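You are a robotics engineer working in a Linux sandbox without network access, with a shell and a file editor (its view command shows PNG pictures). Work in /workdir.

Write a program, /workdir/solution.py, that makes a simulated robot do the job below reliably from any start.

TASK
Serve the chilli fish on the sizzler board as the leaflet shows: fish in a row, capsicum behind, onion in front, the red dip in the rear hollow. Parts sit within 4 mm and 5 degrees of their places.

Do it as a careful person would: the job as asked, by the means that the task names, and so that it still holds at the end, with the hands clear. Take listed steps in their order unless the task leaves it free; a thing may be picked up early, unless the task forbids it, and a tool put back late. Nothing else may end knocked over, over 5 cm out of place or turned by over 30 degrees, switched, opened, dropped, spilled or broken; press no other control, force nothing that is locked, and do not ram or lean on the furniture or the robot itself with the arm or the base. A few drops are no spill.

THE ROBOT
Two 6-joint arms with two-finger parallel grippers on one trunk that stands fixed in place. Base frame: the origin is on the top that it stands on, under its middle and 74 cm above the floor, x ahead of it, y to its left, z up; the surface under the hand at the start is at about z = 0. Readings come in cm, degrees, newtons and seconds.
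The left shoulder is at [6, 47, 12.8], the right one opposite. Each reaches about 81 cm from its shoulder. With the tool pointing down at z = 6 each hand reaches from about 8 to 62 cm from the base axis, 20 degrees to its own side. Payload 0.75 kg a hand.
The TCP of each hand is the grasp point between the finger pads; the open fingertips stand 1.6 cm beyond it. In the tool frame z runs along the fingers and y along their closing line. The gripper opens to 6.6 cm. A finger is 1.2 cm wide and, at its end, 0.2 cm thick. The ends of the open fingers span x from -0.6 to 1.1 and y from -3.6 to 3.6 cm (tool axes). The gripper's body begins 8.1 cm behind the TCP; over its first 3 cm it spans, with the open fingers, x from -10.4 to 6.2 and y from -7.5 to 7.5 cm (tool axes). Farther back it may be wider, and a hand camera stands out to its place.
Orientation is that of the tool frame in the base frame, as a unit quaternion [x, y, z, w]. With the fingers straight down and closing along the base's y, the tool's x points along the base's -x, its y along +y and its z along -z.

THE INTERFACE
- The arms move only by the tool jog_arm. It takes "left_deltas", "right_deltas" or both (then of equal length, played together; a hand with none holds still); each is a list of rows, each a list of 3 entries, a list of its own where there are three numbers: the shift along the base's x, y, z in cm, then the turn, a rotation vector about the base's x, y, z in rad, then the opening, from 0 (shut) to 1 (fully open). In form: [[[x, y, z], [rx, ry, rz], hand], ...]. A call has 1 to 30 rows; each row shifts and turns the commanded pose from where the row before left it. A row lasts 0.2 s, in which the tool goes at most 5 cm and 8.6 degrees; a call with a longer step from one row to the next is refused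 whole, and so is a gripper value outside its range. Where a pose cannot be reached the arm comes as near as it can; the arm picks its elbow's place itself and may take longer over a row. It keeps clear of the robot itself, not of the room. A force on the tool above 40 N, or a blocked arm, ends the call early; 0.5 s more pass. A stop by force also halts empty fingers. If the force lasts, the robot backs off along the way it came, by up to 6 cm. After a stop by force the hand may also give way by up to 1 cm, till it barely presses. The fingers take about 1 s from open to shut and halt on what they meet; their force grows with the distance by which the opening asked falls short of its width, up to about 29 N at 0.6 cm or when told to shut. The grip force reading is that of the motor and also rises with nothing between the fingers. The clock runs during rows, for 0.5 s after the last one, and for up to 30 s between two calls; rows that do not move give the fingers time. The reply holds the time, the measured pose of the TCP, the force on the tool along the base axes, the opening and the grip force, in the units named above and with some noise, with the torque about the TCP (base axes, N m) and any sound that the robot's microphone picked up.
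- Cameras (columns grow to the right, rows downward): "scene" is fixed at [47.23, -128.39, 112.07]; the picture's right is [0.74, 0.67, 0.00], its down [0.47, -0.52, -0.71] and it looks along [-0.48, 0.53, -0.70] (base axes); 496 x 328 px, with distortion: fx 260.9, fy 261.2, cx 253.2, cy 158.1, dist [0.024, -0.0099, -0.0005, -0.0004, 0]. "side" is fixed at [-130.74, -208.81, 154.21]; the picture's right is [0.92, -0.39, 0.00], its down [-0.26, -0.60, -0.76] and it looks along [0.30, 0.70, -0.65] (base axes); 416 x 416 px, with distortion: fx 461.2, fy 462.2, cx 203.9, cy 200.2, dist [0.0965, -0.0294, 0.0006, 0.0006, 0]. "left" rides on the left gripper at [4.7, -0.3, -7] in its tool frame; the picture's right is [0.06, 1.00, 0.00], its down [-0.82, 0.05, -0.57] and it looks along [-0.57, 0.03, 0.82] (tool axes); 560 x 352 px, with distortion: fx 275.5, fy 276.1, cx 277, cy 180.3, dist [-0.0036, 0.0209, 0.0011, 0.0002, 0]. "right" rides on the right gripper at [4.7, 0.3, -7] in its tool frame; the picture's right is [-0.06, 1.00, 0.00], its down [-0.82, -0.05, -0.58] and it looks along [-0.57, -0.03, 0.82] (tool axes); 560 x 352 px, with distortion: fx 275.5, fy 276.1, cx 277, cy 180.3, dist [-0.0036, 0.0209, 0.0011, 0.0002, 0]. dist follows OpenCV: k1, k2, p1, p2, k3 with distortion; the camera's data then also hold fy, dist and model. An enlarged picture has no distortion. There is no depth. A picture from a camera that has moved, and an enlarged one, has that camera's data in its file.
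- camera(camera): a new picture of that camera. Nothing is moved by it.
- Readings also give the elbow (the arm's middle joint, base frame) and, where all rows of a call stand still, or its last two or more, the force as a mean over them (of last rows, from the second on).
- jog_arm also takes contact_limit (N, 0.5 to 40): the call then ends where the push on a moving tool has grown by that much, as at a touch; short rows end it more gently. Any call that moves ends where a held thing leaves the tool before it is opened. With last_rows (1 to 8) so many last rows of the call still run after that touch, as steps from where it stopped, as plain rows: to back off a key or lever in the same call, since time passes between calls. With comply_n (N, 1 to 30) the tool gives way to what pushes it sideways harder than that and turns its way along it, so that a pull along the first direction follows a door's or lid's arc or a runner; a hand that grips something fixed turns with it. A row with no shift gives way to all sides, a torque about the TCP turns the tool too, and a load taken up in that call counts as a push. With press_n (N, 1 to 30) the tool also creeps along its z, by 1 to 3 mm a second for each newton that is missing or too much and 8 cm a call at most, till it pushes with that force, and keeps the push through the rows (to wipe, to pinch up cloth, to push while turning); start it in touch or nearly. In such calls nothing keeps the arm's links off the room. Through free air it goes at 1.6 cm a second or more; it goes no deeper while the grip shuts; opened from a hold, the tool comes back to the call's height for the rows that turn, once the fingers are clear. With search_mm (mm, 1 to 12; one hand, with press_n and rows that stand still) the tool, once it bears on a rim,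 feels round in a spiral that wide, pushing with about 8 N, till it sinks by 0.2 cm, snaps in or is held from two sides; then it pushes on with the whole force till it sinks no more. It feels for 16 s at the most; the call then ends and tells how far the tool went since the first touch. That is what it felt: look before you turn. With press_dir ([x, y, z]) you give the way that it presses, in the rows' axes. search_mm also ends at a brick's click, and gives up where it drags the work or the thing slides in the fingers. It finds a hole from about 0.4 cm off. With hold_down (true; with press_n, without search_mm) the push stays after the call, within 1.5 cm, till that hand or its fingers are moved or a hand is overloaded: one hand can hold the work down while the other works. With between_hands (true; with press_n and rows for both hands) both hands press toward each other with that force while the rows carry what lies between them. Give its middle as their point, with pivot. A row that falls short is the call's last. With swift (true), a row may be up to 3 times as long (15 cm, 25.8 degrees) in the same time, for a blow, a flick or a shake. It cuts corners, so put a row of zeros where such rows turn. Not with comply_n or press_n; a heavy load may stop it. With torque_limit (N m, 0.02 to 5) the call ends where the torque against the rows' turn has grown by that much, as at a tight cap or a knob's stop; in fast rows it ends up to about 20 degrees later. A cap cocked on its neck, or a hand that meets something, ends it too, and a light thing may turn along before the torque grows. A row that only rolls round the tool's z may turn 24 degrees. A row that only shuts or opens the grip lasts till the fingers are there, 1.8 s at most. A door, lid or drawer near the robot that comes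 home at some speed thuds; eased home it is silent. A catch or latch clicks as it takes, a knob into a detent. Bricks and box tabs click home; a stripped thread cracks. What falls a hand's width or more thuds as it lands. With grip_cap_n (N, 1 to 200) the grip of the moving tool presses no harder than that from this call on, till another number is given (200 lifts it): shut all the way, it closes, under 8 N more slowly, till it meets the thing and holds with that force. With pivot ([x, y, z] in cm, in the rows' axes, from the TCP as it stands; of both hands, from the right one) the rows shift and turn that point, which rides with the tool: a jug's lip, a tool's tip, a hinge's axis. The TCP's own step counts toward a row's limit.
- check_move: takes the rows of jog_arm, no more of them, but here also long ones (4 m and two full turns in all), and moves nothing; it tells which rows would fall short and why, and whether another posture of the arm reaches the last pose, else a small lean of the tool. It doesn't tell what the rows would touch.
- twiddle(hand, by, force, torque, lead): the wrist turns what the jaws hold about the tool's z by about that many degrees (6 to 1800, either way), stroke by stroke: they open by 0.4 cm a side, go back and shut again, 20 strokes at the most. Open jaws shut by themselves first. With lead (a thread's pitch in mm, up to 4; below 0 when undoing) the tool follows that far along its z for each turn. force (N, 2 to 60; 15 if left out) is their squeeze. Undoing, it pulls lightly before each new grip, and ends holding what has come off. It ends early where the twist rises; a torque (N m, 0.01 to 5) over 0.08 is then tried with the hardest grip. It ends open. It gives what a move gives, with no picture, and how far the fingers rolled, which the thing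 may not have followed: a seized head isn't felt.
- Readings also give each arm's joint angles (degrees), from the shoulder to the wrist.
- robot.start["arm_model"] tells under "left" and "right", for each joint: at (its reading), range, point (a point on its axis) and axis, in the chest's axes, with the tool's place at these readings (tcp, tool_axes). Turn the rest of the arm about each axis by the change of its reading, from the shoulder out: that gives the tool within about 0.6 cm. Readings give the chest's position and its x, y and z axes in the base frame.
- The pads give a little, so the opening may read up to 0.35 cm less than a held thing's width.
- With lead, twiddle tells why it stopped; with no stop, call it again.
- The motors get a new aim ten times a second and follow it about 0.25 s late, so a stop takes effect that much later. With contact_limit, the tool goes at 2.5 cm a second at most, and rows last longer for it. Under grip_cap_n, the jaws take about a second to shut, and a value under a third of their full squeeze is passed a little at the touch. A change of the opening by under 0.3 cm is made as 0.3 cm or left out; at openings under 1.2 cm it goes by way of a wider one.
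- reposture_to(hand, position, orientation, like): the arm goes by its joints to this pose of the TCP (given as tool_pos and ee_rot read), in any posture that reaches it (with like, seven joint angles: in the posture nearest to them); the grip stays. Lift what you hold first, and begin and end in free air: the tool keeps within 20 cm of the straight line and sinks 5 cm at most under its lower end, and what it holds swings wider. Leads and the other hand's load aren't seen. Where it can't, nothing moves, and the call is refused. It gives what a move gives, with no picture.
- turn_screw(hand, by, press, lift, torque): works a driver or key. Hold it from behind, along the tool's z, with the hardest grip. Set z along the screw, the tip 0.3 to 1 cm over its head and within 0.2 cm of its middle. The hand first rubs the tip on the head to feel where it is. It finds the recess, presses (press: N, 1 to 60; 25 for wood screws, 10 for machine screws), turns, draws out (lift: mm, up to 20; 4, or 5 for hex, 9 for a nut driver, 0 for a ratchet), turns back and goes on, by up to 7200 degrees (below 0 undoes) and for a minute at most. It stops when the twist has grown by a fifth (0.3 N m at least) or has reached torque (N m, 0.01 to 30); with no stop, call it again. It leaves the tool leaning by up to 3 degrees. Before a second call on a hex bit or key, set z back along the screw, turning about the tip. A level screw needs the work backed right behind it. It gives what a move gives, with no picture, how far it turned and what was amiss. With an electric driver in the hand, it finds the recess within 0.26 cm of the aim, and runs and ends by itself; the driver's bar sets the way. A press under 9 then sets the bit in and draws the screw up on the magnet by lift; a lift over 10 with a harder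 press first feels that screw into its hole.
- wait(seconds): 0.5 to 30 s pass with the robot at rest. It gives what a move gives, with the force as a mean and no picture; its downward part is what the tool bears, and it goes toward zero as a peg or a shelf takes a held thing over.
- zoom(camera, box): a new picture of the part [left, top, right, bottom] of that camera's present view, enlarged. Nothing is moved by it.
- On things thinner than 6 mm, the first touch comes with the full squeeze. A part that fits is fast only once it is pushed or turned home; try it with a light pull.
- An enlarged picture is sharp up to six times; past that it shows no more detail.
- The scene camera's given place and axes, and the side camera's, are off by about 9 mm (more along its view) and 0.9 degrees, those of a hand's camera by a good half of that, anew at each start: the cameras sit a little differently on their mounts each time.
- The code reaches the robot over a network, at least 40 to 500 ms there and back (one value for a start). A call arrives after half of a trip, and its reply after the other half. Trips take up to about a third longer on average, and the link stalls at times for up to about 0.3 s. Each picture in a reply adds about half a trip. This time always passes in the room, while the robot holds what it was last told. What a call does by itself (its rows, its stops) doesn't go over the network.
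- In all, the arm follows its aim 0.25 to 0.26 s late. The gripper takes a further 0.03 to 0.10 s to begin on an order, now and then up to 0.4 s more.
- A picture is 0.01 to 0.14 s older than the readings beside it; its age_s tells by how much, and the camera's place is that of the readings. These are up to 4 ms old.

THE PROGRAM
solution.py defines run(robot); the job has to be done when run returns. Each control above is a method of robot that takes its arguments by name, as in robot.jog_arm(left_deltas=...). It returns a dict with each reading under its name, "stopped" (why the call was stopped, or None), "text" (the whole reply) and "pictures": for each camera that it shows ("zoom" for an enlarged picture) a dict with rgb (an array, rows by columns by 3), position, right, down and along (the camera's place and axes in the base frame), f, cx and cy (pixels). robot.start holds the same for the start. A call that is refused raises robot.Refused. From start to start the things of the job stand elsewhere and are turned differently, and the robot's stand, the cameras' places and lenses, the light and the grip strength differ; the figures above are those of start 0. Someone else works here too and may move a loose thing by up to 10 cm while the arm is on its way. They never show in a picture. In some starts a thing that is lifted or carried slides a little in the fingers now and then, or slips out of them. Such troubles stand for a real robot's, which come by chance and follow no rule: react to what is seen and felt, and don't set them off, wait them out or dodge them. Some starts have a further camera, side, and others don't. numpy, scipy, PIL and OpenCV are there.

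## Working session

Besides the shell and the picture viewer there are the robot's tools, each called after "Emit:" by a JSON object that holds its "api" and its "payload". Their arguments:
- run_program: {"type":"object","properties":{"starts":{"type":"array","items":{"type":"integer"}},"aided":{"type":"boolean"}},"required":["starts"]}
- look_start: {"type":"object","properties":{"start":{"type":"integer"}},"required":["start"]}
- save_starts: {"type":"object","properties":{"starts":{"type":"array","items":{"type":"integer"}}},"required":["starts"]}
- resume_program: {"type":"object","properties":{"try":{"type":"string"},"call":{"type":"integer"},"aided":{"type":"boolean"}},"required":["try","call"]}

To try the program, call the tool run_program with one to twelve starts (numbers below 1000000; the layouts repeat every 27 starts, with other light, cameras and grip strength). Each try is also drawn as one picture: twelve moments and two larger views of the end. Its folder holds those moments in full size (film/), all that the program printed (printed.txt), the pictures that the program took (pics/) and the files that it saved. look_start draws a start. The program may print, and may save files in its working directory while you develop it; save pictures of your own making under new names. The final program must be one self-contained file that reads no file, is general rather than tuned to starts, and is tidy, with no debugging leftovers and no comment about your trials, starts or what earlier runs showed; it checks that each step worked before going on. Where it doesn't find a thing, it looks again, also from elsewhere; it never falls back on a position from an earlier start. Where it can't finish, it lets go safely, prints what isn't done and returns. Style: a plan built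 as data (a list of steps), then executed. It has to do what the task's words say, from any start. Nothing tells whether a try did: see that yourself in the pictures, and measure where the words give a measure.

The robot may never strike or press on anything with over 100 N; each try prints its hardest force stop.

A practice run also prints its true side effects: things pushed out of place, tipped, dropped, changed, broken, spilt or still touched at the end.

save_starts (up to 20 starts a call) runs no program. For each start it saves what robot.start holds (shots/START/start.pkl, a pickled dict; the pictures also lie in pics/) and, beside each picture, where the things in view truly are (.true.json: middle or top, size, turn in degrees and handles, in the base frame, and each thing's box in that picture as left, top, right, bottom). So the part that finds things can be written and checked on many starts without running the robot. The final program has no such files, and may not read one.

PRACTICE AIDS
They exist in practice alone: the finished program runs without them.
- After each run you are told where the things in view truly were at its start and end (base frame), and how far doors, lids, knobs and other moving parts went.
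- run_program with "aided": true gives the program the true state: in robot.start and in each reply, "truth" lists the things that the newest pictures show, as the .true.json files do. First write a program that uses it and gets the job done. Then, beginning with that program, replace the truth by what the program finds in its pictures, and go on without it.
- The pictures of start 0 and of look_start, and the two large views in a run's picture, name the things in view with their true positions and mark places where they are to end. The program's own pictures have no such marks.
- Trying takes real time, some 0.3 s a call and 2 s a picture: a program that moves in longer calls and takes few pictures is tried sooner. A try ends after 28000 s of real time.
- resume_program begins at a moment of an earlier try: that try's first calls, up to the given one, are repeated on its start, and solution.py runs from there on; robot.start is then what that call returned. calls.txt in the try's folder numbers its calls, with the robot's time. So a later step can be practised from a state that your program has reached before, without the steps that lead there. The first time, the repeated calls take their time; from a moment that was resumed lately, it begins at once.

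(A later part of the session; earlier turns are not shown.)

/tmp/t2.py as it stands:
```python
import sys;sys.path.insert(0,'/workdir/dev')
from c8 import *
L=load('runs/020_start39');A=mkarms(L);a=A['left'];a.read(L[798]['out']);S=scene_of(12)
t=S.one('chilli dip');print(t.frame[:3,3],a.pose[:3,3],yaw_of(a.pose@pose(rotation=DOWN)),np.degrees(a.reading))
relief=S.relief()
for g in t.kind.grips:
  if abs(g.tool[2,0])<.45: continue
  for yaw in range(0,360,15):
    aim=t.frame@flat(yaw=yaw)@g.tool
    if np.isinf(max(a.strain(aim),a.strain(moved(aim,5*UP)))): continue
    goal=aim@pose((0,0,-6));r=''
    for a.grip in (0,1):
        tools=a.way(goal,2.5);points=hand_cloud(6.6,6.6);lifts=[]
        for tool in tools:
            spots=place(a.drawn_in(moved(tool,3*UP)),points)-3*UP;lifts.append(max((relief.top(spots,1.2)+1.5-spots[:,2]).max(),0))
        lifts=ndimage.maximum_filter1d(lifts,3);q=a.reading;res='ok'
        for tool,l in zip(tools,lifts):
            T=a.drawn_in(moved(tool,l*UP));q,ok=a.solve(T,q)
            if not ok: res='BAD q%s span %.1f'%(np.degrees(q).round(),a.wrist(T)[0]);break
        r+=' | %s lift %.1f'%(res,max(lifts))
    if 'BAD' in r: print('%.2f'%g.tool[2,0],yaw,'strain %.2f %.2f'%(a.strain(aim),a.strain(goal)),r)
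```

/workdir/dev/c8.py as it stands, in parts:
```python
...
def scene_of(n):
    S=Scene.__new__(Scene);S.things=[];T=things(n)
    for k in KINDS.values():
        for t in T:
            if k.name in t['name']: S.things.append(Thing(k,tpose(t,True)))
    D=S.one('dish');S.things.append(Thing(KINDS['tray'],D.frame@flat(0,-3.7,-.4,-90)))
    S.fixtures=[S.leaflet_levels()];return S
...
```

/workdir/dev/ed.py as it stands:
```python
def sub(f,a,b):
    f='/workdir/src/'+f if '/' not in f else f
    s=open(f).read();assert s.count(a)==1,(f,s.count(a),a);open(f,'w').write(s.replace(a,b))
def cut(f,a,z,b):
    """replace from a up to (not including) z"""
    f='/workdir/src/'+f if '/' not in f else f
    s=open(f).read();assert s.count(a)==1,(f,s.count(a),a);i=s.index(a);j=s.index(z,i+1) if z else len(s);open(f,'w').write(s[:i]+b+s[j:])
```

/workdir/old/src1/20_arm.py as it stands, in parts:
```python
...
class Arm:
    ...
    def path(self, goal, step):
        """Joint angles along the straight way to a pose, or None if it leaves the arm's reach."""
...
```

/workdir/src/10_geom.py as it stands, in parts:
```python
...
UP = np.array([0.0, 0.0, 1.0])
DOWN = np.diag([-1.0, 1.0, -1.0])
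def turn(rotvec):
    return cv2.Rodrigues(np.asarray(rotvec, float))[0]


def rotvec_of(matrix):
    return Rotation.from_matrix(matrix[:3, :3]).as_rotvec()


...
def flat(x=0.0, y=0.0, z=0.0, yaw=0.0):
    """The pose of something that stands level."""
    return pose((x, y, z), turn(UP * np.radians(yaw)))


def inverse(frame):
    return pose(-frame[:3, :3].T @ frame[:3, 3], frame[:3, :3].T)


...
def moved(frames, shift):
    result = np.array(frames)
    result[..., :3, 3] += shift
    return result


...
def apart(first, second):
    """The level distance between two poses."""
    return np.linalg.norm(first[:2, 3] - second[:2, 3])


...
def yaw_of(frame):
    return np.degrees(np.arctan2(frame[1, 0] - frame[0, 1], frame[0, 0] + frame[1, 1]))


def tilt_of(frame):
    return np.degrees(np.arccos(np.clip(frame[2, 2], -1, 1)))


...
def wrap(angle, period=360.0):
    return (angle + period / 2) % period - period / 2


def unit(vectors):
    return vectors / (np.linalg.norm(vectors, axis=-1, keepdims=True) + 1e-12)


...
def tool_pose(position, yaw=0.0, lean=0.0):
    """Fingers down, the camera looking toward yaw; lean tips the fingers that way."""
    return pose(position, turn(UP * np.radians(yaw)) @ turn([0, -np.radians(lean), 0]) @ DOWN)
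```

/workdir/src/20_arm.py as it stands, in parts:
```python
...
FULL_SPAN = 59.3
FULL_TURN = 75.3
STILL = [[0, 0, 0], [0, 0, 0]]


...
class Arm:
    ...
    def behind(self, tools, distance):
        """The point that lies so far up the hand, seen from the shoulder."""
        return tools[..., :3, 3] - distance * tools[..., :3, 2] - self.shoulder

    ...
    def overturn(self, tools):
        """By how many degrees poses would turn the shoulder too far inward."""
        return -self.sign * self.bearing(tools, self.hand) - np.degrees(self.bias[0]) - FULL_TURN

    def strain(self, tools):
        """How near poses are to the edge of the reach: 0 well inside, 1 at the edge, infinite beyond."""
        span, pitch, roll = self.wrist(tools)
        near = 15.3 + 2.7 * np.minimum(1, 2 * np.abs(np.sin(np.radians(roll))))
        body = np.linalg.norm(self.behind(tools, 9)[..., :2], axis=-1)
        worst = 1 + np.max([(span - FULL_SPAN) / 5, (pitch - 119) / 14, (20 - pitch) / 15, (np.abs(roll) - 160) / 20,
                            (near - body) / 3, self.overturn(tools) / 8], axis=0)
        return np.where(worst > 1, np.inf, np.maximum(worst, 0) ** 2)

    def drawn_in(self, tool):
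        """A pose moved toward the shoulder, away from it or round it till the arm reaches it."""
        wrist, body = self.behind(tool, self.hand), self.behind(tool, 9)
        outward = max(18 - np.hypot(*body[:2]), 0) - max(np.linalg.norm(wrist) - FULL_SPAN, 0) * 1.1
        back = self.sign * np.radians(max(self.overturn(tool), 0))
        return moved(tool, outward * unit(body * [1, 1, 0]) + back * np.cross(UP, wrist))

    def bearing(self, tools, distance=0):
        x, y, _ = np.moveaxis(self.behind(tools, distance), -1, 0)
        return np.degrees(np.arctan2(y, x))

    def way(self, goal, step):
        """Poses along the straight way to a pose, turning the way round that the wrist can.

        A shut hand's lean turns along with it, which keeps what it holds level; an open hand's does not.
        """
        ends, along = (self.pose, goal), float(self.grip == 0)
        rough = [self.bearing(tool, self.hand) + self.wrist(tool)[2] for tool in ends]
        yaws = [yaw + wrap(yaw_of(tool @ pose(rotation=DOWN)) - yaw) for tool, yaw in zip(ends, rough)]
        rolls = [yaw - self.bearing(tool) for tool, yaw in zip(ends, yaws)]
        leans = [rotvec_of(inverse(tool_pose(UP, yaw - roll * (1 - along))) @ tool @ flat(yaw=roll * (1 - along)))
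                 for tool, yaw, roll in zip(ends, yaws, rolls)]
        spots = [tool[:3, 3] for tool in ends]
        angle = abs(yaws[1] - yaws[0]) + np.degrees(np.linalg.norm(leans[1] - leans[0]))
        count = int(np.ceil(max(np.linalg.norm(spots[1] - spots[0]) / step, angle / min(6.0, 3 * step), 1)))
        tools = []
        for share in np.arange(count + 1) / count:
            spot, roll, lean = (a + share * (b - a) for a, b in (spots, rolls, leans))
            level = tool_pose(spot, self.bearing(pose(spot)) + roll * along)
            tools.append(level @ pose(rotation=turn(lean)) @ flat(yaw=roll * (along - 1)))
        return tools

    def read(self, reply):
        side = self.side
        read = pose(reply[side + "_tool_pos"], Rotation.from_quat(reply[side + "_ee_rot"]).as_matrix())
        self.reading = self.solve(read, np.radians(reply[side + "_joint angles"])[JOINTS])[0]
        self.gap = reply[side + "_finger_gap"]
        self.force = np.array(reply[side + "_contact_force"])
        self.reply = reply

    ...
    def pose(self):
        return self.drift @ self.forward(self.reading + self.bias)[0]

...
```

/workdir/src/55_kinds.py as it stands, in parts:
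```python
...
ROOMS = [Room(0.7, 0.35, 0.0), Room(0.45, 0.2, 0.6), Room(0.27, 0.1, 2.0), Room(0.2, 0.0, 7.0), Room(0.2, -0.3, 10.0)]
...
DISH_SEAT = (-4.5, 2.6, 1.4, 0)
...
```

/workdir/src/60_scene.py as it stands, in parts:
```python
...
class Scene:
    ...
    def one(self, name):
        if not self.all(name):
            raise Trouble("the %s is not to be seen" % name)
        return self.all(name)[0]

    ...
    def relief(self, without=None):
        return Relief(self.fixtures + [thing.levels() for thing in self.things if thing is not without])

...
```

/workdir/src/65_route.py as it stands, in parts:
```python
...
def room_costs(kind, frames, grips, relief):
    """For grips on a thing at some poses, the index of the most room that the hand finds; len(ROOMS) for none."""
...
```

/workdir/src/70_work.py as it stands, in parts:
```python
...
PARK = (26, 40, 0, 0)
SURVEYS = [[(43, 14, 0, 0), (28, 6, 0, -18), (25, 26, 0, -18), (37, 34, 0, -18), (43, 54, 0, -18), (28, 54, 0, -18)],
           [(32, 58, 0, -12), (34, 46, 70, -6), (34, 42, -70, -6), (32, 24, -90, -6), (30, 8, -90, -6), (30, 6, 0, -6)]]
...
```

```bash
cd /workdir && python3 - <<'E'
import sys;sys.path.insert(0,'dev')
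from ed import *
cut('20_arm.py','    def way(self, goal, step):','    def read(self','''    def way(self, goal, step):
        """Poses along the straight way to a pose, turning the way round that the wrist can."""
        ends = self.pose, goal
        rough = [self.bearing(tool, self.hand) + self.wrist(tool)[2] for tool in ends]
        yaws = [yaw + wrap(yaw_of(tool @ pose(rotation=DOWN)) - yaw) for tool, yaw in zip(ends, rough)]
        leans = [rotvec_of(inverse(tool_pose(UP, yaw)) @ tool) for tool, yaw in zip(ends, yaws)]
        rolls = [yaw - self.bearing(tool) for tool, yaw in zip(ends, yaws)]
        spots = [tool[:3, 3] for tool in ends]
        angle = abs(yaws[1] - yaws[0]) + np.degrees(np.linalg.norm(leans[1] - leans[0]))
        count = int(np.ceil(max(np.linalg.norm(spots[1] - spots[0]) / step, angle / min(6.0, 3 * step), 1)))
        tools = []
        for share in np.arange(count + 1) / count:
            spot, roll, lean = (a + share * (b - a) for a, b in (spots, rolls, leans))
            tools.append(tool_pose(spot, roll + self.bearing(pose(spot))) @ pose(rotation=turn(lean)))
        return tools

''')
cut('20_arm.py','    def drawn_in(self, tool):','    def bearing','''    def drawn_in(self, tool):
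        """A pose moved toward the shoulder, away from it or round it till the arm reaches it."""
        wrist, body = self.behind(tool, self.hand), self.behind(tool, 9)
        outward = unit(body * [1, 1, 0])
        back = self.sign * np.radians(max(self.overturn(tool), 0)) * np.cross(UP, wrist)
        tool = moved(tool, max(18 - np.hypot(*body[:2]), 0) * outward + back)
        for _ in range(200):
            span, pitch, _ = self.wrist(tool)
            if span < FULL_SPAN and pitch < FULL_PITCH + 2:
                break
            tool = moved(tool, -0.1 * outward)
        return tool

''')
sub('20_arm.py','FULL_TURN = 75.3\n','FULL_TURN = 75.3\nFULL_PITCH = 119.0\n')
sub('20_arm.py','(pitch - 119) / 14, (20 - pitch) / 15, (np.abs(roll) - 160) / 20,\n                            (near - body) / 3, self.overturn(tools) / 8]','(pitch - FULL_PITCH) / 14, (20 - pitch) / 15,\n                            (np.abs(roll) - 160) / 20, (near - body) / 3, self.overturn(tools) / 8]')
E
sed -i 's/for a.grip in (0,1):/for a.grip in (1,):/; s/if .BAD. in r: print/if 1: print/' /tmp/t2.py
sed -i 's/T=a.drawn_in(moved(tool,l\*UP));/T=a.drawn_in(moved(tool,l*UP));mx=max(mx,apart(T,tool));/; s/q=a.reading;res=.ok./q=a.reading;res="ok";mx=0/; s/%(res,max(lifts))/%(res,max(lifts))+" moved %.1f"%mx/' /tmp/t2.py
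python3 /tmp/t2.py
```

```text
[48.6 36.9  0.4] [46.97 35.93  7.72] -164.91773207980665 [  20.043   11.483  106.427  -13.517   51.219 -137.438]
0.50 0 strain 0.00 0.00  | ok lift 0.0 moved 0.0
0.50 15 strain 0.00 0.00  | ok lift 2.4 moved 0.0
0.50 30 strain 0.00 0.02  | ok lift 7.4 moved 0.0
0.50 45 strain 0.00 0.26  | ok lift 11.4 moved 4.8
0.50 60 strain 0.00 0.60  | ok lift 11.2 moved 6.0
0.50 75 strain 0.01 1.00  | ok lift 10.1 moved 4.5
0.50 90 strain 0.00 0.93  | ok lift 8.9 moved 5.3
0.50 105 strain 0.00 0.50  | ok lift 11.3 moved 7.1
0.50 120 strain 0.00 0.18  | ok lift 9.1 moved 3.2
0.50 135 strain 0.00 0.00  | ok lift 8.0 moved 0.8
0.50 150 strain 0.00 0.00  | ok lift 5.9 moved 0.0
0.50 165 strain 0.00 0.00  | ok lift 4.8 moved 0.0
0.50 180 strain 0.00 0.00  | ok lift 3.7 moved 0.0
0.50 195 strain 0.00 0.00  | ok lift 3.6 moved 0.0
0.50 210 strain 0.00 0.00  | ok lift 3.5 moved 0.0
0.50 225 strain 0.00 0.00  | ok lift 2.5 moved 0.0
0.50 240 strain 0.42 0.01  | ok lift 2.5 moved 0.0
0.50 270 strain 0.99 0.64  | ok lift 0.0 moved 0.0
0.50 285 strain 0.26 0.00  | ok lift 0.0 moved 0.0
0.50 300 strain 0.00 0.00  | ok lift 0.0 moved 0.0
0.50 315 strain 0.00 0.00  | ok lift 0.0 moved 0.0
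0.50 330 strain 0.00 0.00  | ok lift 0.0 moved 0.0
0.50 345 strain 0.00 0.00  | ok lift 0.0 moved 0.0
0.50 0 strain 0.00 0.00  | ok lift 3.7 moved 0.0
0.50 15 strain 0.00 0.00  | ok lift 3.6 moved 0.0
0.50 30 strain 0.00 0.00  | ok lift 3.5 moved 0.0
0.50 45 strain 0.00 0.00  | ok lift 2.5 moved 0.0
0.50 60 strain 0.42 0.01  | ok lift 2.5 moved 0.0
0.50 90 strain 0.99 0.64  | ok lift 0.0 moved 0.0
0.50 105 strain 0.26 0.00  | ok lift 0.0 moved 0.0
0.50 120 strain 0.00 0.00  | ok lift 0.0 moved 0.0
0.50 135 strain 0.00 0.00  | ok lift 0.0 moved 0.0
0.50 150 strain 0.00 0.00  | ok lift 0.0 moved 0.0
0.50 165 strain 0.00 0.00  | ok lift 0.0 moved 0.0
0.50 180 strain 0.00 0.00  | ok lift 0.0 moved 0.0
0.50 195 strain 0.00 0.00  | ok lift 2.4 moved 0.0
0.50 210 strain 0.00 0.02  | ok lift 7.4 moved 0.0
0.50 225 strain 0.00 0.26  | ok lift 11.4 moved 4.8
0.50 240 strain 0.00 0.60  | ok lift 11.2 moved 6.0
0.50 255 strain 0.01 1.00  | ok lift 10.1 moved 4.5
0.50 270 strain 0.00 0.93  | ok lift 8.9 moved 5.3
0.50 285 strain 0.00 0.50  | ok lift 11.3 moved 7.1
0.50 300 strain 0.00 0.18  | ok lift 9.1 moved 3.2
0.50 315 strain 0.00 0.00  | ok lift 8.0 moved 0.8
0.50 330 strain 0.00 0.00  | ok lift 5.9 moved 0.0
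0.50 345 strain 0.00 0.00  | ok lift 4.8 moved 0.0
-0.50 0 strain 0.00 0.00  | ok lift 0.0 moved 0.0
-0.50 15 strain 0.00 0.00  | ok lift 0.0 moved 0.0
-0.50 30 strain 0.00 0.00  | ok lift 0.0 moved 0.0
-0.50 45 strain 0.00 0.00  | ok lift 0.0 moved 0.0
-0.50 60 strain 0.37 0.00  | ok lift 0.0 moved 0.0
-0.50 90 strain 0.88 0.14  | ok lift 0.0 moved 0.0
-0.50 105 strain 0.22 0.00  | ok lift 0.0 moved 0.0
-0.50 120 strain 0.00 0.00  | ok lift 0.0 moved 0.0
-0.50 135 strain 0.00 0.00  | ok lift 0.0 moved 0.0
-0.50 150 strain 0.00 0.00  | ok lift 0.0 moved 0.0
-0.50 165 strain 0.00 0.00  | ok lift 0.0 moved 0.0
-0.50 180 strain 0.00 0.00  | ok lift 0.0 moved 0.0
-0.50 195 strain 0.00 0.00  | ok lift 0.0 moved 0.0
-0.50 210 strain 0.01 0.01  | ok lift 3.0 moved 0.0
-0.50 225 strain 0.38 0.28  | ok lift 3.8 moved 0.0
-0.50 300 strain 0.23 0.15  | ok lift 0.0 moved 0.0
-0.50 315 strain 0.00 0.00  | ok lift 0.0 moved 0.0
-0.50 330 strain 0.00 0.00  | ok lift 0.0 moved 0.0
-0.50 345 strain 0.00 0.00  | ok lift 0.0 moved 0.0
-0.50 0 strain 0.00 0.00  | ok lift 0.0 moved 0.0
-0.50 15 strain 0.00 0.00  | ok lift 0.0 moved 0.0
-0.50 30 strain 0.01 0.01  | ok lift 3.0 moved 0.0
-0.50 45 strain 0.38 0.28  | ok lift 3.8 moved 0.0
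-0.50 120 strain 0.23 0.15  | ok lift 0.0 moved 0.0
-0.50 135 strain 0.00 0.00  | ok lift 0.0 moved 0.0
-0.50 150 strain 0.00 0.00  | ok lift 0.0 moved 0.0
-0.50 165 strain 0.00 0.00  | ok lift 0.0 moved 0.0
-0.50 180 strain 0.00 0.00  | ok lift 0.0 moved 0.0
-0.50 195 strain 0.00 0.00  | ok lift 0.0 moved 0.0
-0.50 210 strain 0.00 0.00  | ok lift 0.0 moved 0.0
-0.50 225 strain 0.00 0.00  | ok lift 0.0 moved 0.0
-0.50 240 strain 0.37 0.00  | ok lift 0.0 moved 0.0
-0.50 270 strain 0.88 0.14  | ok lift 0.0 moved 0.0
-0.50 285 strain 0.22 0.00  | ok lift 0.0 moved 0.0
-0.50 300 strain 0.00 0.00  | ok lift 0.0 moved 0.0
-0.50 315 strain 0.00 0.00  | ok lift 0.0 moved 0.0
-0.50 330 strain 0.00 0.00  | ok lift 0.0 moved 0.0
-0.50 345 strain 0.00 0.00  | ok lift 0.0 moved 0.0
```

```bash
cd /workdir && python3 - <<'E'
import sys;sys.path.insert(0,'dev')
from ed import *
cut('20_arm.py','    def drawn_in(self, tool):','    def bearing','''    def drawn_in(self, tool):
        """A pose moved toward the shoulder, away from it or round it till the arm reaches it."""
        back = self.sign * np.radians(max(self.overturn(tool), 0)) * np.cross(UP, self.behind(tool, self.hand))
        steps = np.arange(-400, 201) / 20
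        tools = moved([tool] * len(steps), back + steps[:, None] * unit(self.behind(tool, 9) * [1, 1, 0]))
        span, pitch, _ = self.wrist(tools)
        body = np.linalg.norm(self.behind(tools, 9)[:, :2], axis=1)
        excess = np.maximum([10 * (span - FULL_SPAN), 10 * (18 - body), 1.5 * (pitch - FULL_PITCH - 2)], 0).sum(0)
        return tools[(excess + np.abs(steps)).argmin()]

''')
E
python3 /tmp/t2.py | grep -v "moved 0.0"
cat > /tmp/t3.py <<'E'
import sys;sys.path.insert(0,'/workdir/dev')
from c8 import *
for a in arms:
  for grp in SURVEYS+[[PARK]]:
    for x,y,yaw,lean in grp:
        g=tool_pose((x,a.sign*y,23),a.sign*yaw,lean);print(a.side,x,y,yaw,lean,np.array(a.wrist(g)),'moved %.1f'%apart(g,a.drawn_in(g)))
t=time.time();[a.drawn_in(g) for _ in range(100)];print((time.time()-t)/100)
E
python3 /tmp/t3.py
```

```text
[48.6 36.9  0.4] [46.97 35.93  7.72] -164.91773207980665 [  20.043   11.483  106.427  -13.517   51.219 -137.438]
0.50 45 strain 0.00 0.26  | ok lift 11.4 moved 4.7
0.50 60 strain 0.00 0.60  | ok lift 11.2 moved 6.0
0.50 75 strain 0.01 1.00  | ok lift 10.1 moved 4.4
0.50 90 strain 0.00 0.93  | ok lift 8.9 moved 5.2
0.50 105 strain 0.00 0.50  | ok lift 11.3 moved 7.0
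0.50 120 strain 0.00 0.18  | ok lift 9.1 moved 3.1
0.50 135 strain 0.00 0.00  | ok lift 8.0 moved 0.7
0.50 225 strain 0.00 0.26  | ok lift 11.4 moved 4.7
0.50 240 strain 0.00 0.60  | ok lift 11.2 moved 6.0
0.50 255 strain 0.01 1.00  | ok lift 10.1 moved 4.4
0.50 270 strain 0.00 0.93  | ok lift 8.9 moved 5.2
0.50 285 strain 0.00 0.50  | ok lift 11.3 moved 7.0
0.50 300 strain 0.00 0.18  | ok lift 9.1 moved 3.1
0.50 315 strain 0.00 0.00  | ok lift 8.0 moved 0.7
left 43 14 0 0 [ 58.039 104.458  41.73 ] moved 0.0
left 28 6 0 -18 [ 57.682 112.024  60.265] moved 0.0
left 25 26 0 -18 [ 43.894 101.322  40.749] moved 0.0
left 37 34 0 -18 [ 49.02  107.079  20.213] moved 0.0
left 43 54 0 -18 [ 52.58  111.345  -9.859] moved 0.0
left 28 54 0 -18 [ 41.161 104.783 -14.401] moved 0.0
left 32 58 0 -12 [ 43.745  99.739 -20.318] moved 0.0
left 34 46 70 -6 [41.576 91.242 68.114] moved 0.0
left 34 42 -70 -6 [ 42.146  92.284 -56.412] moved 0.0
left 32 24 -90 -6 [ 47.     94.309 -46.191] moved 0.0
left 30 8 -90 -6 [ 56.286 105.48  -30.995] moved 0.0
left 30 6 0 -6 [ 57.145 105.282  58.772] moved 0.0
left 26 40 0 0 [36.861 91.623 19.307] moved 0.0
right 43 14 0 0 [ 58.027 104.414 -41.713] moved 0.0
right 28 6 0 -18 [ 57.667 111.98  -60.238] moved 0.0
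right 25 26 0 -18 [ 43.884 101.32  -40.721] moved 0.0
right 37 34 0 -18 [ 49.014 107.071 -20.183] moved 0.0
right 43 54 0 -18 [ 52.582 111.338   9.887] moved 0.0
right 28 54 0 -18 [ 41.164 104.775  14.44 ] moved 0.0
right 32 58 0 -12 [43.749 99.731 20.351] moved 0.0
right 34 46 70 -6 [ 41.576  91.24  -68.074] moved 0.0
right 34 42 -70 -6 [42.142 92.275 56.449] moved 0.0
right 32 24 -90 -6 [46.989 94.295 46.213] moved 0.0
right 30 8 -90 -6 [ 56.271 105.44   31.005] moved 0.0
right 30 6 0 -6 [ 57.13  105.239 -58.755] moved 0.0
right 26 40 0 0 [ 36.856  91.621 -19.256] moved 0.0
0.0003237438201904297
```

```bash
cd /workdir && grep -nE "TROUBLE|GO FAILED|FINAL|CRASH|examine" runs/020_*/notes.txt | cut -c1-330; cat dev/nn.sh
```

```text
runs/020_start33/notes.txt:54:GO FAILED 70 [ 0.17 -0.05  1.49 -1.1  -1.22  0.01] [41.75  1.55 10.51] [ 4.9 -5.4 -7.6] 0.9982041599175245 [ 46.95  52.45  34.65  14.69  93.69 -48.38]
runs/020_start33/notes.txt:55:TROUBLE dish the left hand does not get where it should
runs/020_start33/notes.txt:112:TROUBLE dish the left arm was stopped (stopped in row 3 (left hand): the held thing left the tool; the commanded pose is now the measured one)
runs/020_start33/notes.txt:449:TROUBLE soy dip the left arm was stopped (stopped in row 11 (left hand): the held thing left the tool; the commanded pose is now the measured one)
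runs/020_start33/notes.txt:485:TROUBLE soy dip no soy dip is to be seen
runs/020_start33/notes.txt:521:TROUBLE onion the onion is not where it was
runs/020_start33/notes.txt:558:   examine onion best 0.56 tilt 2 upright 0.56 [31.04  6.66  1.83] TRUE-est [ 0.03 -0.05  0.12] yaw -0.7 tilt 0 pic 788
runs/020_start33/notes.txt:564:TROUBLE soy dip no soy dip is to be seen
runs/020_start33/notes.txt:600:TROUBLE soy dip no soy dip is to be seen
runs/020_start33/notes.txt:637:TROUBLE soy dip no soy dip is to be seen
runs/020_start33/notes.txt:674:TROUBLE soy dip no soy dip is to be seen
runs/020_start33/notes.txt:705:TROUBLE onion the onion is not where it was
runs/020_start33/notes.txt:741:TROUBLE onion the onion is not where it was
runs/020_start33/notes.txt:779:   examine onion best 0.20 tilt 7 upright 0.20 [31.05  6.59  2.02] TRUE-est [ 0.1  -0.06 -0.07] yaw 0.7 tilt 2 pic 1128
runs/020_start33/notes.txt:780:TROUBLE onion it cannot be made out how the onion lies
runs/020_start33/notes.txt:819:   examine onion best 0.58 tilt 3 upright 0.58 [31.06  6.67  1.94] TRUE-est [ 0.03 -0.08  0.01] yaw -1.0 tilt 2 pic 1189
runs/020_start33/notes.txt:825:TROUBLE soy dip no soy dip is to be seen
runs/020_start33/notes.txt:862:TROUBLE soy dip no soy dip is to be seen
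runs/020_start33/notes.txt:899:TROUBLE soy dip no soy dip is to be seen
runs/020_start33/notes.txt:936:TROUBLE onion the onion is not where it was
runs/020_start33/notes.txt:975:   examine onion best 0.43 tilt 164 upright 0.33 [31.09  6.54  3.54] TRUE-est [0.15 0.25 0.09] yaw 94.5 tilt 2 pic 1416
runs/020_start33/notes.txt:976:TROUBLE onion it cannot be made out how the onion lies
runs/020_start33/notes.txt:1013:   examine onion best 0.86 tilt 11 upright 0.86 [30.78  6.92  2.28] TRUE-est [ 0.19 -0.18 -0.32] yaw 3.6 tilt 2 pic 1477
runs/020_start33/notes.txt:1025:TROUBLE soy dip the soy dip is not where it was
runs/020_start33/notes.txt:1064:GO FAILED 1556 [-0.19  0.07 -0.05 -0.13 -0.05  0.03] [42.85 25.25  6.2 ] [ 0.   0.5 -2. ] 0.0 [  37.36   11.78  110.    -21.13   44.59 -130.03]
runs/020_start33/notes.txt:1065:TROUBLE chilli dip the left arm was stopped (stopped in row 4 (left hand): the held thing left the tool; the commanded pose is now the measured one)
runs/020_start33/notes.txt:1365:FINAL di(0.2 0.0 0.0|1|0) fi(-0.1 0.1 0.0|-1|1) fi(-0.0 0.2 0.0|-1|1) fi(0.0 0.0 0.0|-2|1) fi(-0.2 -0.1 0.1|-1|1) fi(-0.1 -0.1 0.1|-2|1) ca(-0.0 -0.2 0.0|-1|0) ca(0.0 -0.3 0.1|-2|0) on(-0.1 0.2 0.0|-3|0) on(-0.2 0.0 0.1|-1|0) sofar ch(-0.0 0.1 0.0|0|0) sp(0.1 0.1 0.0|0|0) li(0.0 -0.3 0.0|0|0) t=38
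runs/020_start34/notes.txt:59:GO FAILED 78 [ 0.02 -0.15  0.94 -0.85 -0.55  0.01] [45.82  2.61  8.21] [-6.   6.1 -6.7] 0.9638550229073651 [ 42.01  53.37  36.86  19.61  84.78 -48.  ]
runs/020_start34/notes.txt:60:TROUBLE dish the left arm was stopped (stopped in row 5 (left hand): the arm was blocked; the commanded pose is now the measured one)
runs/020_start34/notes.txt:353:TROUBLE capsicum the board is not where it was
runs/020_start34/notes.txt:659:GO FAILED 838 [  0.11 -13.71  -1.22  -0.22   0.07 -73.13] [ 28.25 -14.85   5.56] [-1.6  3.  -1.1] 0.8041757887138172 [ 76.67  43.64  58.65 -31.04  85.01 -70.57]
runs/020_start34/notes.txt:660:TROUBLE lime the left hand does not get where it should
runs/020_start34/notes.txt:753:FINAL di(0.1 0.1 0.0|0|0) fi(0.1 0.0 0.0|-1|0) fi(-0.2 -0.1 0.0|-1|0) fi(-0.1 -0.0 0.0|-1|0) fi(-0.3 -0.1 0.0|-2|0) fi(-0.3 0.1 0.0|-1|0) ca(-0.1 -0.1 0.0|1|0) ca(-0.3 -0.1 0.0|-1|0) on(-0.2 0.1 0.0|0|0) on(-0.2 -0.1 0.0|-1|0) so(-0.2 -0.1 0.0|0|0) ch(0.1 -0.0 0.0|0|0) sp(-0.0 0.1 0.0|-1|0) li(0.1 
runs/020_start35/notes.txt:99:TROUBLE dish the left arm was stopped (stopped in row 4 (left hand): the held thing left the tool; the commanded pose is now the measured one)
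runs/020_start35/notes.txt:670:FINAL di(0.1 0.1 0.0|0|0) fi(0.0 -0.2 0.0|-2|0) fi(-0.0 -0.0 0.0|-1|0) fi(0.0 0.0 0.0|-1|0) fi(0.0 -0.2 0.0|-1|0) fi(0.0 -0.1 0.0|-2|0) ca(-0.2 -0.1 0.0|0|0) ca(-0.0 -0.0 0.0|-1|0) on(-0.2 -0.1 0.0|0|0) on(-0.1 -0.0 0.0|-1|0) so(-0.2 0.1 0.0|0|0) ch(0.1 0.2 0.0|0|0) sp(-0.2 0.1 0.0|-1|0) li(-0.0 0.
runs/020_start36/notes.txt:199:GO FAILED 260 [ 0.04  0.01  0.2   0.02 -0.33  0.25] [ 27.04 -29.97   3.81] [ 0.3  0.  -2.3] 0.0 [ 17.35  -2.31 140.07  41.4   49.18  62.12]
runs/020_start36/notes.txt:200:TROUBLE fish the right arm was stopped (stopped in row 3 (right hand): the held thing left the tool; the commanded pose is now the measured one)
runs/020_start36/notes.txt:406:TROUBLE onion the left arm was stopped (stopped in row 9 (left hand): the held thing left the tool; the commanded pose is now the measured one)
runs/020_start36/notes.txt:578:TROUBLE spoon the fingers do not get down beside the spoon
runs/020_start36/notes.txt:728:FINAL di(0.1 0.3 0.0|0|0) fi(0.2 0.0 0.0|-1|0) fi(0.1 0.0 0.0|-1|0) fi(-0.1 -0.2 0.0|-2|0) fi(-0.3 -0.1 0.0|-1|0) fi(-0.1 -0.3 0.0|-1|0) ca(0.0 -0.0 0.0|-1|0) ca(-0.1 -0.2 0.0|-2|0) on(-0.1 -0.0 0.0|-1|0) on(-0.2 -0.2 0.0|-1|0) so(0.2 0.0 0.0|0|0) ch(0.1 -0.1 0.0|0|0) sp(-0.0 0.3 0.0|0|0) li(0.0 0.
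runs/020_start38/notes.txt:905:FINAL di(0.2 0.2 0.0|0|0) fi(-0.0 -0.2 0.0|0|0) fi(-0.1 -0.0 0.0|1|0) fi(-0.1 -0.0 0.0|0|0) fi(-0.2 -0.1 0.0|-1|0) fi(-0.1 -0.2 0.0|-1|0) ca(-0.0 -0.2 0.0|1|0) ca(-0.3 -0.2 0.0|0|0) on(-0.1 -0.0 0.0|-1|0) on(-0.1 -0.1 0.0|-1|0) so(-0.1 -0.3 0.0|0|0) ch(0.2 -0.2 0.0|0|0) sp(0.1 -0.1 0.0|-1|0) li(0.1
runs/020_start39/notes.txt:255:TROUBLE fish the fish is not where it was
runs/020_start39/notes.txt:283:GO FAILED 359 [ 0.02 -0.01  0.18  0.31 -0.15  0.12] [ 25.28 -31.98   3.88] [-1.1  0.7 -3. ] 0.0 [ 16.1   -4.75 142.53  36.68  50.72  61.14]
runs/020_start39/notes.txt:284:TROUBLE fish the right arm was stopped (stopped in row 3 (right hand): the held thing left the tool; the commanded pose is now the measured one)
runs/020_start39/notes.txt:649:TROUBLE chilli dip a pose is out of the left arm's reach
runs/020_start39/notes.txt:845:FINAL di(0.1 -0.0 0.0|0|0) fi(-0.0 0.1 0.0|0|0) fi(-0.1 0.1 0.0|0|0) fi(0.0 0.2 0.0|0|0) fi(-0.1 -0.1 0.0|0|0) fi(0.1 0.1 0.0|0|0) ca(-0.2 -0.0 0.0|0|0) ca(0.0 0.0 0.0|-1|0) on(-0.0 0.2 0.0|0|0) on(0.2 0.1 0.0|0|0) so(0.0 0.1 0.0|0|0) ch(0.1 0.2 0.0|0|0) sp(-0.1 -0.0 0.0|0|0) li(0.2 0.0 0.0|0|0) t=
runs/020_start43/notes.txt:181:TROUBLE fish the fish is not where it was
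runs/020_start43/notes.txt:583:TROUBLE spoon the fingers do not get down beside the spoon
runs/020_start43/notes.txt:701:FINAL di(-0.1 0.2 0.0|-1|0) fi(-0.0 -0.2 0.0|1|1) fi(0.1 0.0 0.0|1|1) fi(-0.1 -0.1 0.0|0|1) fi(-0.0 -0.1 0.0|1|1) fi(-0.1 -0.1 0.0|0|1) ca(-0.0 -0.1 0.1|1|0) ca(-0.0 -0.1 0.1|1|0) on(0.0 -0.1 0.0|1|0) on(-0.2 0.1 0.0|0|0) so(-0.1 0.1 0.0|0|0) ch(0.1 0.0 0.0|0|0) sp(-0.2 0.1 0.0|0|0) li(-0.0 0.0 0.0
runs/020_start44/notes.txt:683:TROUBLE chilli dip a pose is out of the left arm's reach
runs/020_start44/notes.txt:827:FINAL di(0.1 -0.1 0.0|0|0) fi(0.0 -0.0 0.0|1|0) fi(-0.0 0.0 0.0|1|0) fi(0.0 0.1 0.0|-1|0) fi(0.0 -0.0 0.0|0|0) fi(-0.1 0.0 0.0|1|0) ca(-0.0 0.1 0.0|-2|0) ca(-0.0 0.2 0.0|1|0) on(0.2 -0.0 0.0|0|0) on(-0.1 0.1 0.0|-1|0) so(-0.0 0.0 0.0|0|0) ch(-0.1 0.1 0.0|0|0) sp(0.1 0.0 0.0|0|0) li(0.0 -0.1 0.0|0|0
runs/020_start45/notes.txt:86:GO FAILED 125 [-0.01  0.05  2.07  0.11  0.31 -0.01] [29.74 10.64  9.83] [-0.1  0.5 -2.2] 0.0 [ 64.27  16.01  99.74 -20.09  56.62 -11.97]
runs/020_start45/notes.txt:87:TROUBLE dish the left arm was stopped (stopped in row 6 (left hand): the held thing left the tool; the commanded pose is now the measured one)
runs/020_start45/notes.txt:365:TROUBLE capsicum the capsicum is not where it was
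runs/020_start45/notes.txt:477:TROUBLE capsicum the fingers did not close on the capsicum as they should
runs/020_start45/notes.txt:680:TROUBLE chilli dip a pose is out of the left arm's reach
runs/020_start45/notes.txt:836:FINAL di(-0.0 -0.0 0.0|1|0) fi(0.1 -0.1 0.0|0|0) fi(-0.0 -0.2 0.0|1|0) fi(0.1 -0.0 0.0|-1|0) fi(-0.2 -0.1 0.0|-2|0) fi(-0.1 0.1 0.0|-2|0) ca(0.1 -0.1 0.0|0|0) ca(0.2 0.1 0.0|1|0) on(0.2 0.1 0.0|-2|0) on(-0.0 -0.0 0.0|0|0) so(0.1 0.1 0.0|0|0) ch(0.0 0.0 0.0|0|0) sp(0.1 0.1 0.0|1|0) li(0.2 -0.1 0.0|0
runs/020_start51/notes.txt:552:TROUBLE soy dip the soy dip is not where it was
runs/020_start51/notes.txt:729:FINAL di(0.1 -0.1 0.0|0|0) fi(-0.0 0.2 0.0|-2|0) fi(-0.2 0.0 0.0|1|0) fi(-0.1 0.1 0.0|0|0) fi(-0.2 0.0 0.0|1|0) fi(-0.1 0.2 0.0|-1|0) ca(-0.2 0.1 0.0|0|0) ca(-0.1 0.1 0.0|0|0) on(-0.1 -0.1 0.0|-2|0) on(-0.1 0.2 0.0|0|0) so(0.0 -0.3 0.0|0|0) ch(0.2 -0.0 0.0|0|0) sp(0.1 0.0 0.0|0|0) li(0.1 -0.1 0.0|0
#!/bin/bash
# nn.sh run start from to
sed -n "$3,$4p" /workdir/runs/$1_start$2/notes.txt | grep -vE "^(keep|find)" | sed -E 's/ +/ /g;s/\[ /[/g;s/ \]/]/g;s/Room\(opening=//;s/, keep.*cost=[0-9.]+\)//' | cut -c1-${5:-190}
```

```bash
cd /workdir && grep -nE "LEG|TROUBLE|CHECK dish|GO F" runs/020_start33/notes.txt | head -20 | cut -c1-250; echo; grep -nE "LEG|TROUBLE|CHECK dish|GO F" runs/020_start34/notes.txt | head -20 | cut -c1-250
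```

```text
43:CHECK dish 0 34.59 94.8 t=91 far
44:LEG left [0.   6.75 1.3 ] 0.70 tip 0.71 lean -14 cost 11.4 [33.28 36.61] -> [34.79  2.05  1.4 ] -94 tilt 0
54:GO FAILED 70 [ 0.17 -0.05  1.49 -1.1  -1.22  0.01] [41.75  1.55 10.51] [ 4.9 -5.4 -7.6] 0.9982041599175245 [ 46.95  52.45  34.65  14.69  93.69 -48.38]
55:TROUBLE dish the left hand does not get where it should
74:CHECK dish 0 0.26 0.6 t=205 (-0.2 -0.0 0.0|0|0)
75:LEG left [ 0.   -6.75  1.3 ] 0.70 tip 0.64 lean -4 cost 6.8 [34.8   2.35] -> [34.75  2.1   1.4 ] -94 tilt 0
101:CHECK dish 1 0.34 -0.0 t=280 (0.3 0.1 0.0|0|0)
102:LEG left [ 0.   -6.75  1.3 ] 0.70 tip 0.64 lean -4 cost 6.8 [34.88  1.79] -> [34.75  2.1   1.4 ] -94 tilt 0
112:TROUBLE dish the left arm was stopped (stopped in row 3 (left hand): the held thing left the tool; the commanded pose is now the measured one)
126:CHECK dish 0 0.21 0.9 t=368 (0.2 0.0 0.0|1|0)
130:LEG right [0.   0.35 1.3 ] 4.55 tip 0.70 lean 29 cost 7.7 [ 30.5  -31.16] -> [35.28 10.14  1.9 ] -3 tilt 0
154:LEG left [0.   0.35 1.3 ] 4.55 tip 0.40 lean 0 cost 5.0 [35.06 10.35] -> [35.28 10.14  1.9 ] -3 tilt 0
178:LEG left [0.   0.35 1.3 ] 4.55 tip 0.40 lean 0 cost 5.0 [35.02 10.27] -> [35.28 10.14  1.9 ] -3 tilt 0
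201:LEG right [0.   0.35 1.3 ] 4.55 tip 0.61 lean 20 cost 6.5 [ 22.88 -30.88] -> [35.01  6.04  1.9 ] -3 tilt 0
224:LEG right [0.   0.35 1.3 ] 4.55 tip 0.50 lean 10 cost 5.8 [ 30.48 -37.31] -> [34.74  1.95  1.9 ] -3 tilt 0
247:LEG right [0.   0.35 1.3 ] 4.55 tip 0.40 lean 0 cost 5.5 [ 23.15 -37.16] -> [34.47 -2.14  1.9 ] -3 tilt 0
270:LEG right [0.   0.35 1.3 ] 4.55 tip 0.50 lean 10 cost 6.7 [ 23.07 -43.81] -> [34.2  -6.23  1.9 ] -3 tilt 0
293:LEG right [0.  0.  1.4] 2.45 tip 0.50 lean 0 cost 12.2 [ 36.77 -30.41] -> [ 23.48 -10.84   2.  ] 175 tilt 0
320:LEG left [0.  1.  0.8] 3.80 tip 0.46 lean 20 cost 7.0 [ 24.01 -11.04] -> [39.13  6.17  1.9 ] -93 tilt 0
349:LEG right [0.  1.  0.8] 3.80 tip 0.35 lean 10 cost 5.6 [ 38.07 -36.71] -> [38.53 -2.81  1.9 ] -93 tilt 0

42:CHECK dish 0 34.06 93.5 t=93 far
43:LEG left [0.   6.75 1.3 ] 0.70 tip 0.76 lean -19 cost 13.6 [36.45 36.91] -> [38.76  2.93  1.4 ] -91 tilt 0
59:GO FAILED 78 [ 0.02 -0.15  0.94 -0.85 -0.55  0.01] [45.82  2.61  8.21] [-6.   6.1 -6.7] 0.9638550229073651 [ 42.01  53.37  36.86  19.61  84.78 -48.  ]
60:TROUBLE dish the left arm was stopped (stopped in row 5 (left hand): the arm was blocked; the commanded pose is now the measured one)
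78:CHECK dish 0 5.50 10.0 t=194 far
79:LEG left [ 0.   -6.75  1.3 ] 0.70 tip 0.59 lean 0 cost 5.6 [36.92  8.16] -> [38.62  2.92  1.4 ] -91 tilt 0
122:CHECK dish 1 0.32 0.5 t=303 (-0.0 0.3 0.0|0|0)
123:LEG left [ 0.   -6.75  1.3 ] 0.70 tip 0.59 lean 0 cost 6.2 [38.95  2.95] -> [38.63  2.95  1.4 ] -91 tilt 0
149:CHECK dish 2 0.25 0.1 t=371 (0.2 0.2 0.0|0|0)
150:LEG left [ 0.   -6.75  1.3 ] 0.70 tip 0.59 lean 0 cost 6.2 [38.79  2.75] -> [38.63  2.95  1.4 ] -91 tilt 0
172:CHECK dish 3 0.17 0.4 t=430 (0.1 0.1 0.0|0|0)
176:LEG right [0.  0.  1.3] 4.55 tip 0.70 lean 29 cost 9.8 [ 34.15 -28.38] -> [38.92 11.07  1.9 ] -1 tilt 0
196:LEG left [0.   0.35 1.3 ] 4.55 tip 0.40 lean 0 cost 5.0 [38.42 11.25] -> [38.92 11.07  1.9 ] -1 tilt 0
219:LEG right [0.   0.35 1.3 ] 4.55 tip 0.70 lean 29 cost 7.6 [ 27.05 -34.6 ] -> [38.79  6.97  1.9 ] -1 tilt 0
242:LEG right [0.   0.35 1.3 ] 4.55 tip 0.61 lean 20 cost 6.2 [ 33.3  -37.66] -> [38.66  2.87  1.9 ] -1 tilt 0
262:LEG left [0.   0.35 1.3 ] 4.55 tip 0.50 lean 10 cost 5.2 [38.79  3.23] -> [38.66  2.87  1.9 ] -1 tilt 0
285:LEG right [0.   0.35 1.3 ] 4.55 tip 0.50 lean 10 cost 5.4 [ 27.23 -44.65] -> [38.54 -1.23  1.9 ] -1 tilt 0
308:LEG right [0.  0.  1.3] 4.55 tip 1.10 lean -10 cost 7.5 [ 27.   -26.01] -> [38.41 -5.32  1.9 ] -1 tilt 0
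331:LEG right [0.  0.  1.4] 2.45 tip 0.50 lean 0 cost 12.0 [ 40.5  -31.28] -> [ 27.86 -10.39   2.  ] 178 tilt 0
353:TROUBLE capsicum the board is not where it was
```

```bash
cd /workdir && cat > dev/z1.py <<'E'
from c8 import *
for n in range(27):
    S=scene_of(n);t=S.one('dish');b=S.one('board');G=b.frame@flat(*DISH_SEAT);relief=S.relief(t);k=t.kind
    frames=np.array([t.frame,G]);GT=np.array([g.tool for g in k.grips]);tools=frames[:,None]@GT;s='%2d start %s %4d goal %s %4d'%(n,t.frame[:2,3].round(),yaw_of(t.frame),G[:2,3].round(),yaw_of(G))
    rc=np.array([np.array([r.cost for r in ROOMS]+[np.inf])[room_costs(k,np.array([f]*len(GT)),np.arange(len(GT)),relief)] for f in frames]).sum(0)
    a=arms[0]
    base=(2*np.maximum(a.strain(tools),a.strain(moved(tools,5*UP)))).sum(0)+rc+[g.cost+5 for g in k.grips]
    span=a.wrist(moved(tools,11*UP))[0].max(0)
    for w in (1,-1):
        m=np.array([g.pinch[1]*w>0 for g in k.grips]);c=np.where(m,base,np.inf);i=c.argmin()
        s+=' | wall %d cost %.1f span %.1f'%(w,c[i],span[i]) if np.isfinite(c[i]) else ' | wall %d none'%w
        if np.isfinite(c[i]) and span[i]>58:
            c2=np.where(span<58,c,np.inf);s+=' (alt %.1f lean %d)'%(c2.min(),tilt_of(k.grips[c2.argmin()].tool@pose(rotation=DOWN)))
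    print(s,flush=True)
E
cd dev && cd .. && python3 dev/z1.py
```

```text
 0 start [38. 54.]    4 goal [39. 19.]  -90 | wall 1 cost 6.4 span 57.1 | wall -1 cost 14.0 span 43.8
 1 start [38. 42.]    0 goal [36.  8.]  -92 | wall 1 cost 8.7 span 58.9 (alt 9.2 lean 26) | wall -1 cost 14.0 span 50.5
 2 start [39. 49.]   -3 goal [38. 12.]  -93 | wall 1 cost 7.7 span 59.4 (alt 9.0 lean 26) | wall -1 cost 14.0 span 48.2
 3 start [37. 49.]   -4 goal [39. 13.]  -89 | wall 1 cost 7.3 span 58.6 (alt 7.8 lean 23) | wall -1 cost 14.0 span 48.2
 4 start [37. 43.]   -2 goal [39.  7.]  -87 | wall 1 cost 9.1 span 60.1 (alt 10.6 lean 30) | wall -1 cost 14.0 span 52.7
 5 start [38. 49.]  -10 goal [38. 13.]  -87 | wall 1 cost 7.1 span 59.1 (alt 7.1 lean 20) | wall -1 cost 14.0 span 48.2
 6 start [33. 37.]    1 goal [35.  2.]  -94 | wall 1 cost 11.1 span 59.9 (alt 15.9 lean 20) | wall -1 cost 14.0 span 53.7
 7 start [37. 37.]    1 goal [39.  3.]  -92 | wall 1 cost 13.5 span 60.9 (alt inf lean 38) | wall -1 cost 14.0 span 55.3
 8 start [34. 39.]  -10 goal [33.  2.]  -92 | wall 1 cost 9.2 span 60.3 (alt 10.6 lean 30) | wall -1 cost 14.0 span 54.0
 9 start [39. 45.]  -11 goal [37.  8.]  -85 | wall 1 cost 7.6 span 59.1 (alt 7.9 lean 23) | wall -1 cost 14.0 span 51.1
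10 start [39. 52.]    0 goal [36. 18.]  -85 | wall 1 cost 6.2 span 55.6 | wall -1 cost 14.0 span 43.2
11 start [36. 48.]    7 goal [38. 12.]  -96 | wall 1 cost 8.1 span 59.8 (alt 9.8 lean 17) | wall -1 cost 14.0 span 47.8
12 start [40. 49.]   -4 goal [38. 14.]  -87 | wall 1 cost 6.8 span 58.4 (alt 7.0 lean 20) | wall -1 cost 14.0 span 47.4
13 start [33. 38.]   -9 goal [33.  2.]  -84 | wall 1 cost 8.0 span 59.4 (alt 8.0 lean 23) | wall -1 cost 14.0 span 54.2
14 start [38. 45.]    0 goal [38. 13.]  -88 | wall 1 cost 6.9 span 58.9 (alt 7.1 lean 20) | wall -1 cost 14.0 span 47.3
15 start [38. 55.]   -3 goal [38. 18.]  -91 | wall 1 cost 6.4 span 57.8 | wall -1 cost 14.0 span 44.0
16 start [38. 40.]    0 goal [37.  7.]  -97 | wall 1 cost 10.4 span 60.1 (alt 11.4 lean 22) | wall -1 cost 14.0 span 50.6
17 start [37. 48.]    6 goal [37. 13.]  -82 | wall 1 cost 6.5 span 57.7 | wall -1 cost 14.0 span 48.0
18 start [38. 47.]    0 goal [37. 12.]  -88 | wall 1 cost 7.1 span 59.2 (alt 7.1 lean 20) | wall -1 cost 14.0 span 48.1
19 start [38. 40.]    0 goal [37.  8.]  -88 | wall 1 cost 8.8 span 58.5 (alt 9.2 lean 26) | wall -1 cost 14.0 span 50.9
20 start [32. 36.]    2 goal [32.  4.]  -91 | wall 1 cost 8.2 span 60.9 (alt 10.1 lean 17) | wall -1 cost 14.0 span 51.8
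21 start [37. 42.]   -1 goal [41.  8.]  -88 | wall 1 cost 10.3 span 60.2 (alt 12.8 lean 34) | wall -1 cost 14.0 span 53.0
22 start [38. 45.]    0 goal [37. 13.]  -92 | wall 1 cost 7.1 span 59.3 (alt 7.3 lean 20) | wall -1 cost 14.0 span 47.1
23 start [38. 43.]    2 goal [38.  8.]  -95 | wall 1 cost 9.7 span 60.5 (alt 11.3 lean 22) | wall -1 cost 14.0 span 50.7
24 start [38. 50.]    0 goal [37. 17.]  -92 | wall 1 cost 6.3 span 57.3 | wall -1 cost 14.0 span 43.6
25 start [37. 55.]    0 goal [38. 22.]  -88 | wall 1 cost 6.2 span 55.9 | wall -1 cost 14.0 span 41.9
26 start [38. 52.]   -4 goal [39. 18.]  -88 | wall 1 cost 6.3 span 57.5 | wall -1 cost 14.0 span 44.2
```

```bash
cd /workdir && cat dev/sl.py; grep -hE "left the tool|has left the fingers" runs/01[3-9]_*/notes.txt runs/020_*/notes.txt -H | sed -E 's/runs\///; s/\/notes.txt//; s/the (left|right) arm was stopped \(stopped in//; s/: the held.*//' ; for r in 013 015 016 017 019 020; do echo $r $(cat runs/${r}_*/notes.txt | grep -c "^LEG") $(cat runs/${r}_*/notes.txt | grep -E "^LEG" | grep -c " 5.60 "); done
```

```text
import pickle,sys,glob,numpy as np,collections
np.set_printoptions(precision=2,suppress=True,linewidth=200)
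for run in sorted(sum([glob.glob('/workdir/runs/%s_start*'%p) for p in sys.argv[1:]],[])):
    try: L=pickle.load(open(run+'/log.pkl','rb'))
    except Exception: continue
    s=''
    for i,e in enumerate(L[:-1]):
        if e['call']=='jog_arm' and 'grip_cap_n' in e['kw']:
            h='left' if 'left_deltas' in e['kw'] else 'right';o=e['out'];n=L[i+1]['out']
            st=None
            for m in L[i+1:i+25]:
                if m['call']=='jog_arm' and m['kw'].get(h+'_deltas',[[0,0,1]])[-1][2]>0: break
                if m['out'].get('stopped'): st=m;break
            s+=' %s%.1f/%.0f'%(h[0],o[h+'_finger_gap'],o[h+'_finger_force'])
            if st: s+='**SLIP(%s,%s,g%.1f,dz%.1f)'%(L.index(st)-i if 0 else [k for k in range(i,i+26) if L[k] is st][0]-i,st['out']['stopped'][11:17],st['out'][h+'_finger_gap'],st['out'][h+'_tool_pos'][2]-o[h+'_tool_pos'][2])
    print(run[-14:],s)
017_start1:TROUBLE fish  row 5 (right hand)
017_start8:TROUBLE fish  row 6 (right hand)
017_start8:TROUBLE capsicum  row 3 (right hand)
017_start8:TROUBLE onion  row 3 (right hand)
017_start8:TROUBLE fish  row 1 (left hand)
017_start8:TROUBLE fish  row 3 (right hand)
017_start9:TROUBLE fish  row 3 (right hand)
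019_start10:TROUBLE fish  row 3 (right hand)
019_start10:TROUBLE fish  row 3 (right hand)
019_start10:TROUBLE onion  row 3 (right hand)
019_start10:TROUBLE onion  row 3 (left hand)
019_start10:TROUBLE onion  row 3 (left hand)
019_start2:TROUBLE onion  row 3 (right hand)
019_start21:TROUBLE capsicum  row 3 (left hand)
019_start21:TROUBLE onion  row 3 (left hand)
019_start9:TROUBLE fish  row 3 (right hand)
020_start33:TROUBLE dish  row 3 (left hand)
020_start33:TROUBLE soy dip  row 11 (left hand)
020_start33:TROUBLE chilli dip  row 4 (left hand)
020_start35:TROUBLE dish  row 4 (left hand)
020_start36:TROUBLE fish  row 3 (right hand)
020_start36:TROUBLE onion  row 9 (left hand)
020_start39:TROUBLE fish  row 3 (right hand)
020_start45:TROUBLE dish  row 6 (left hand)
013 0 0
015 4 0
016 18 0
017 198 28
019 150 16
020 248 32
```

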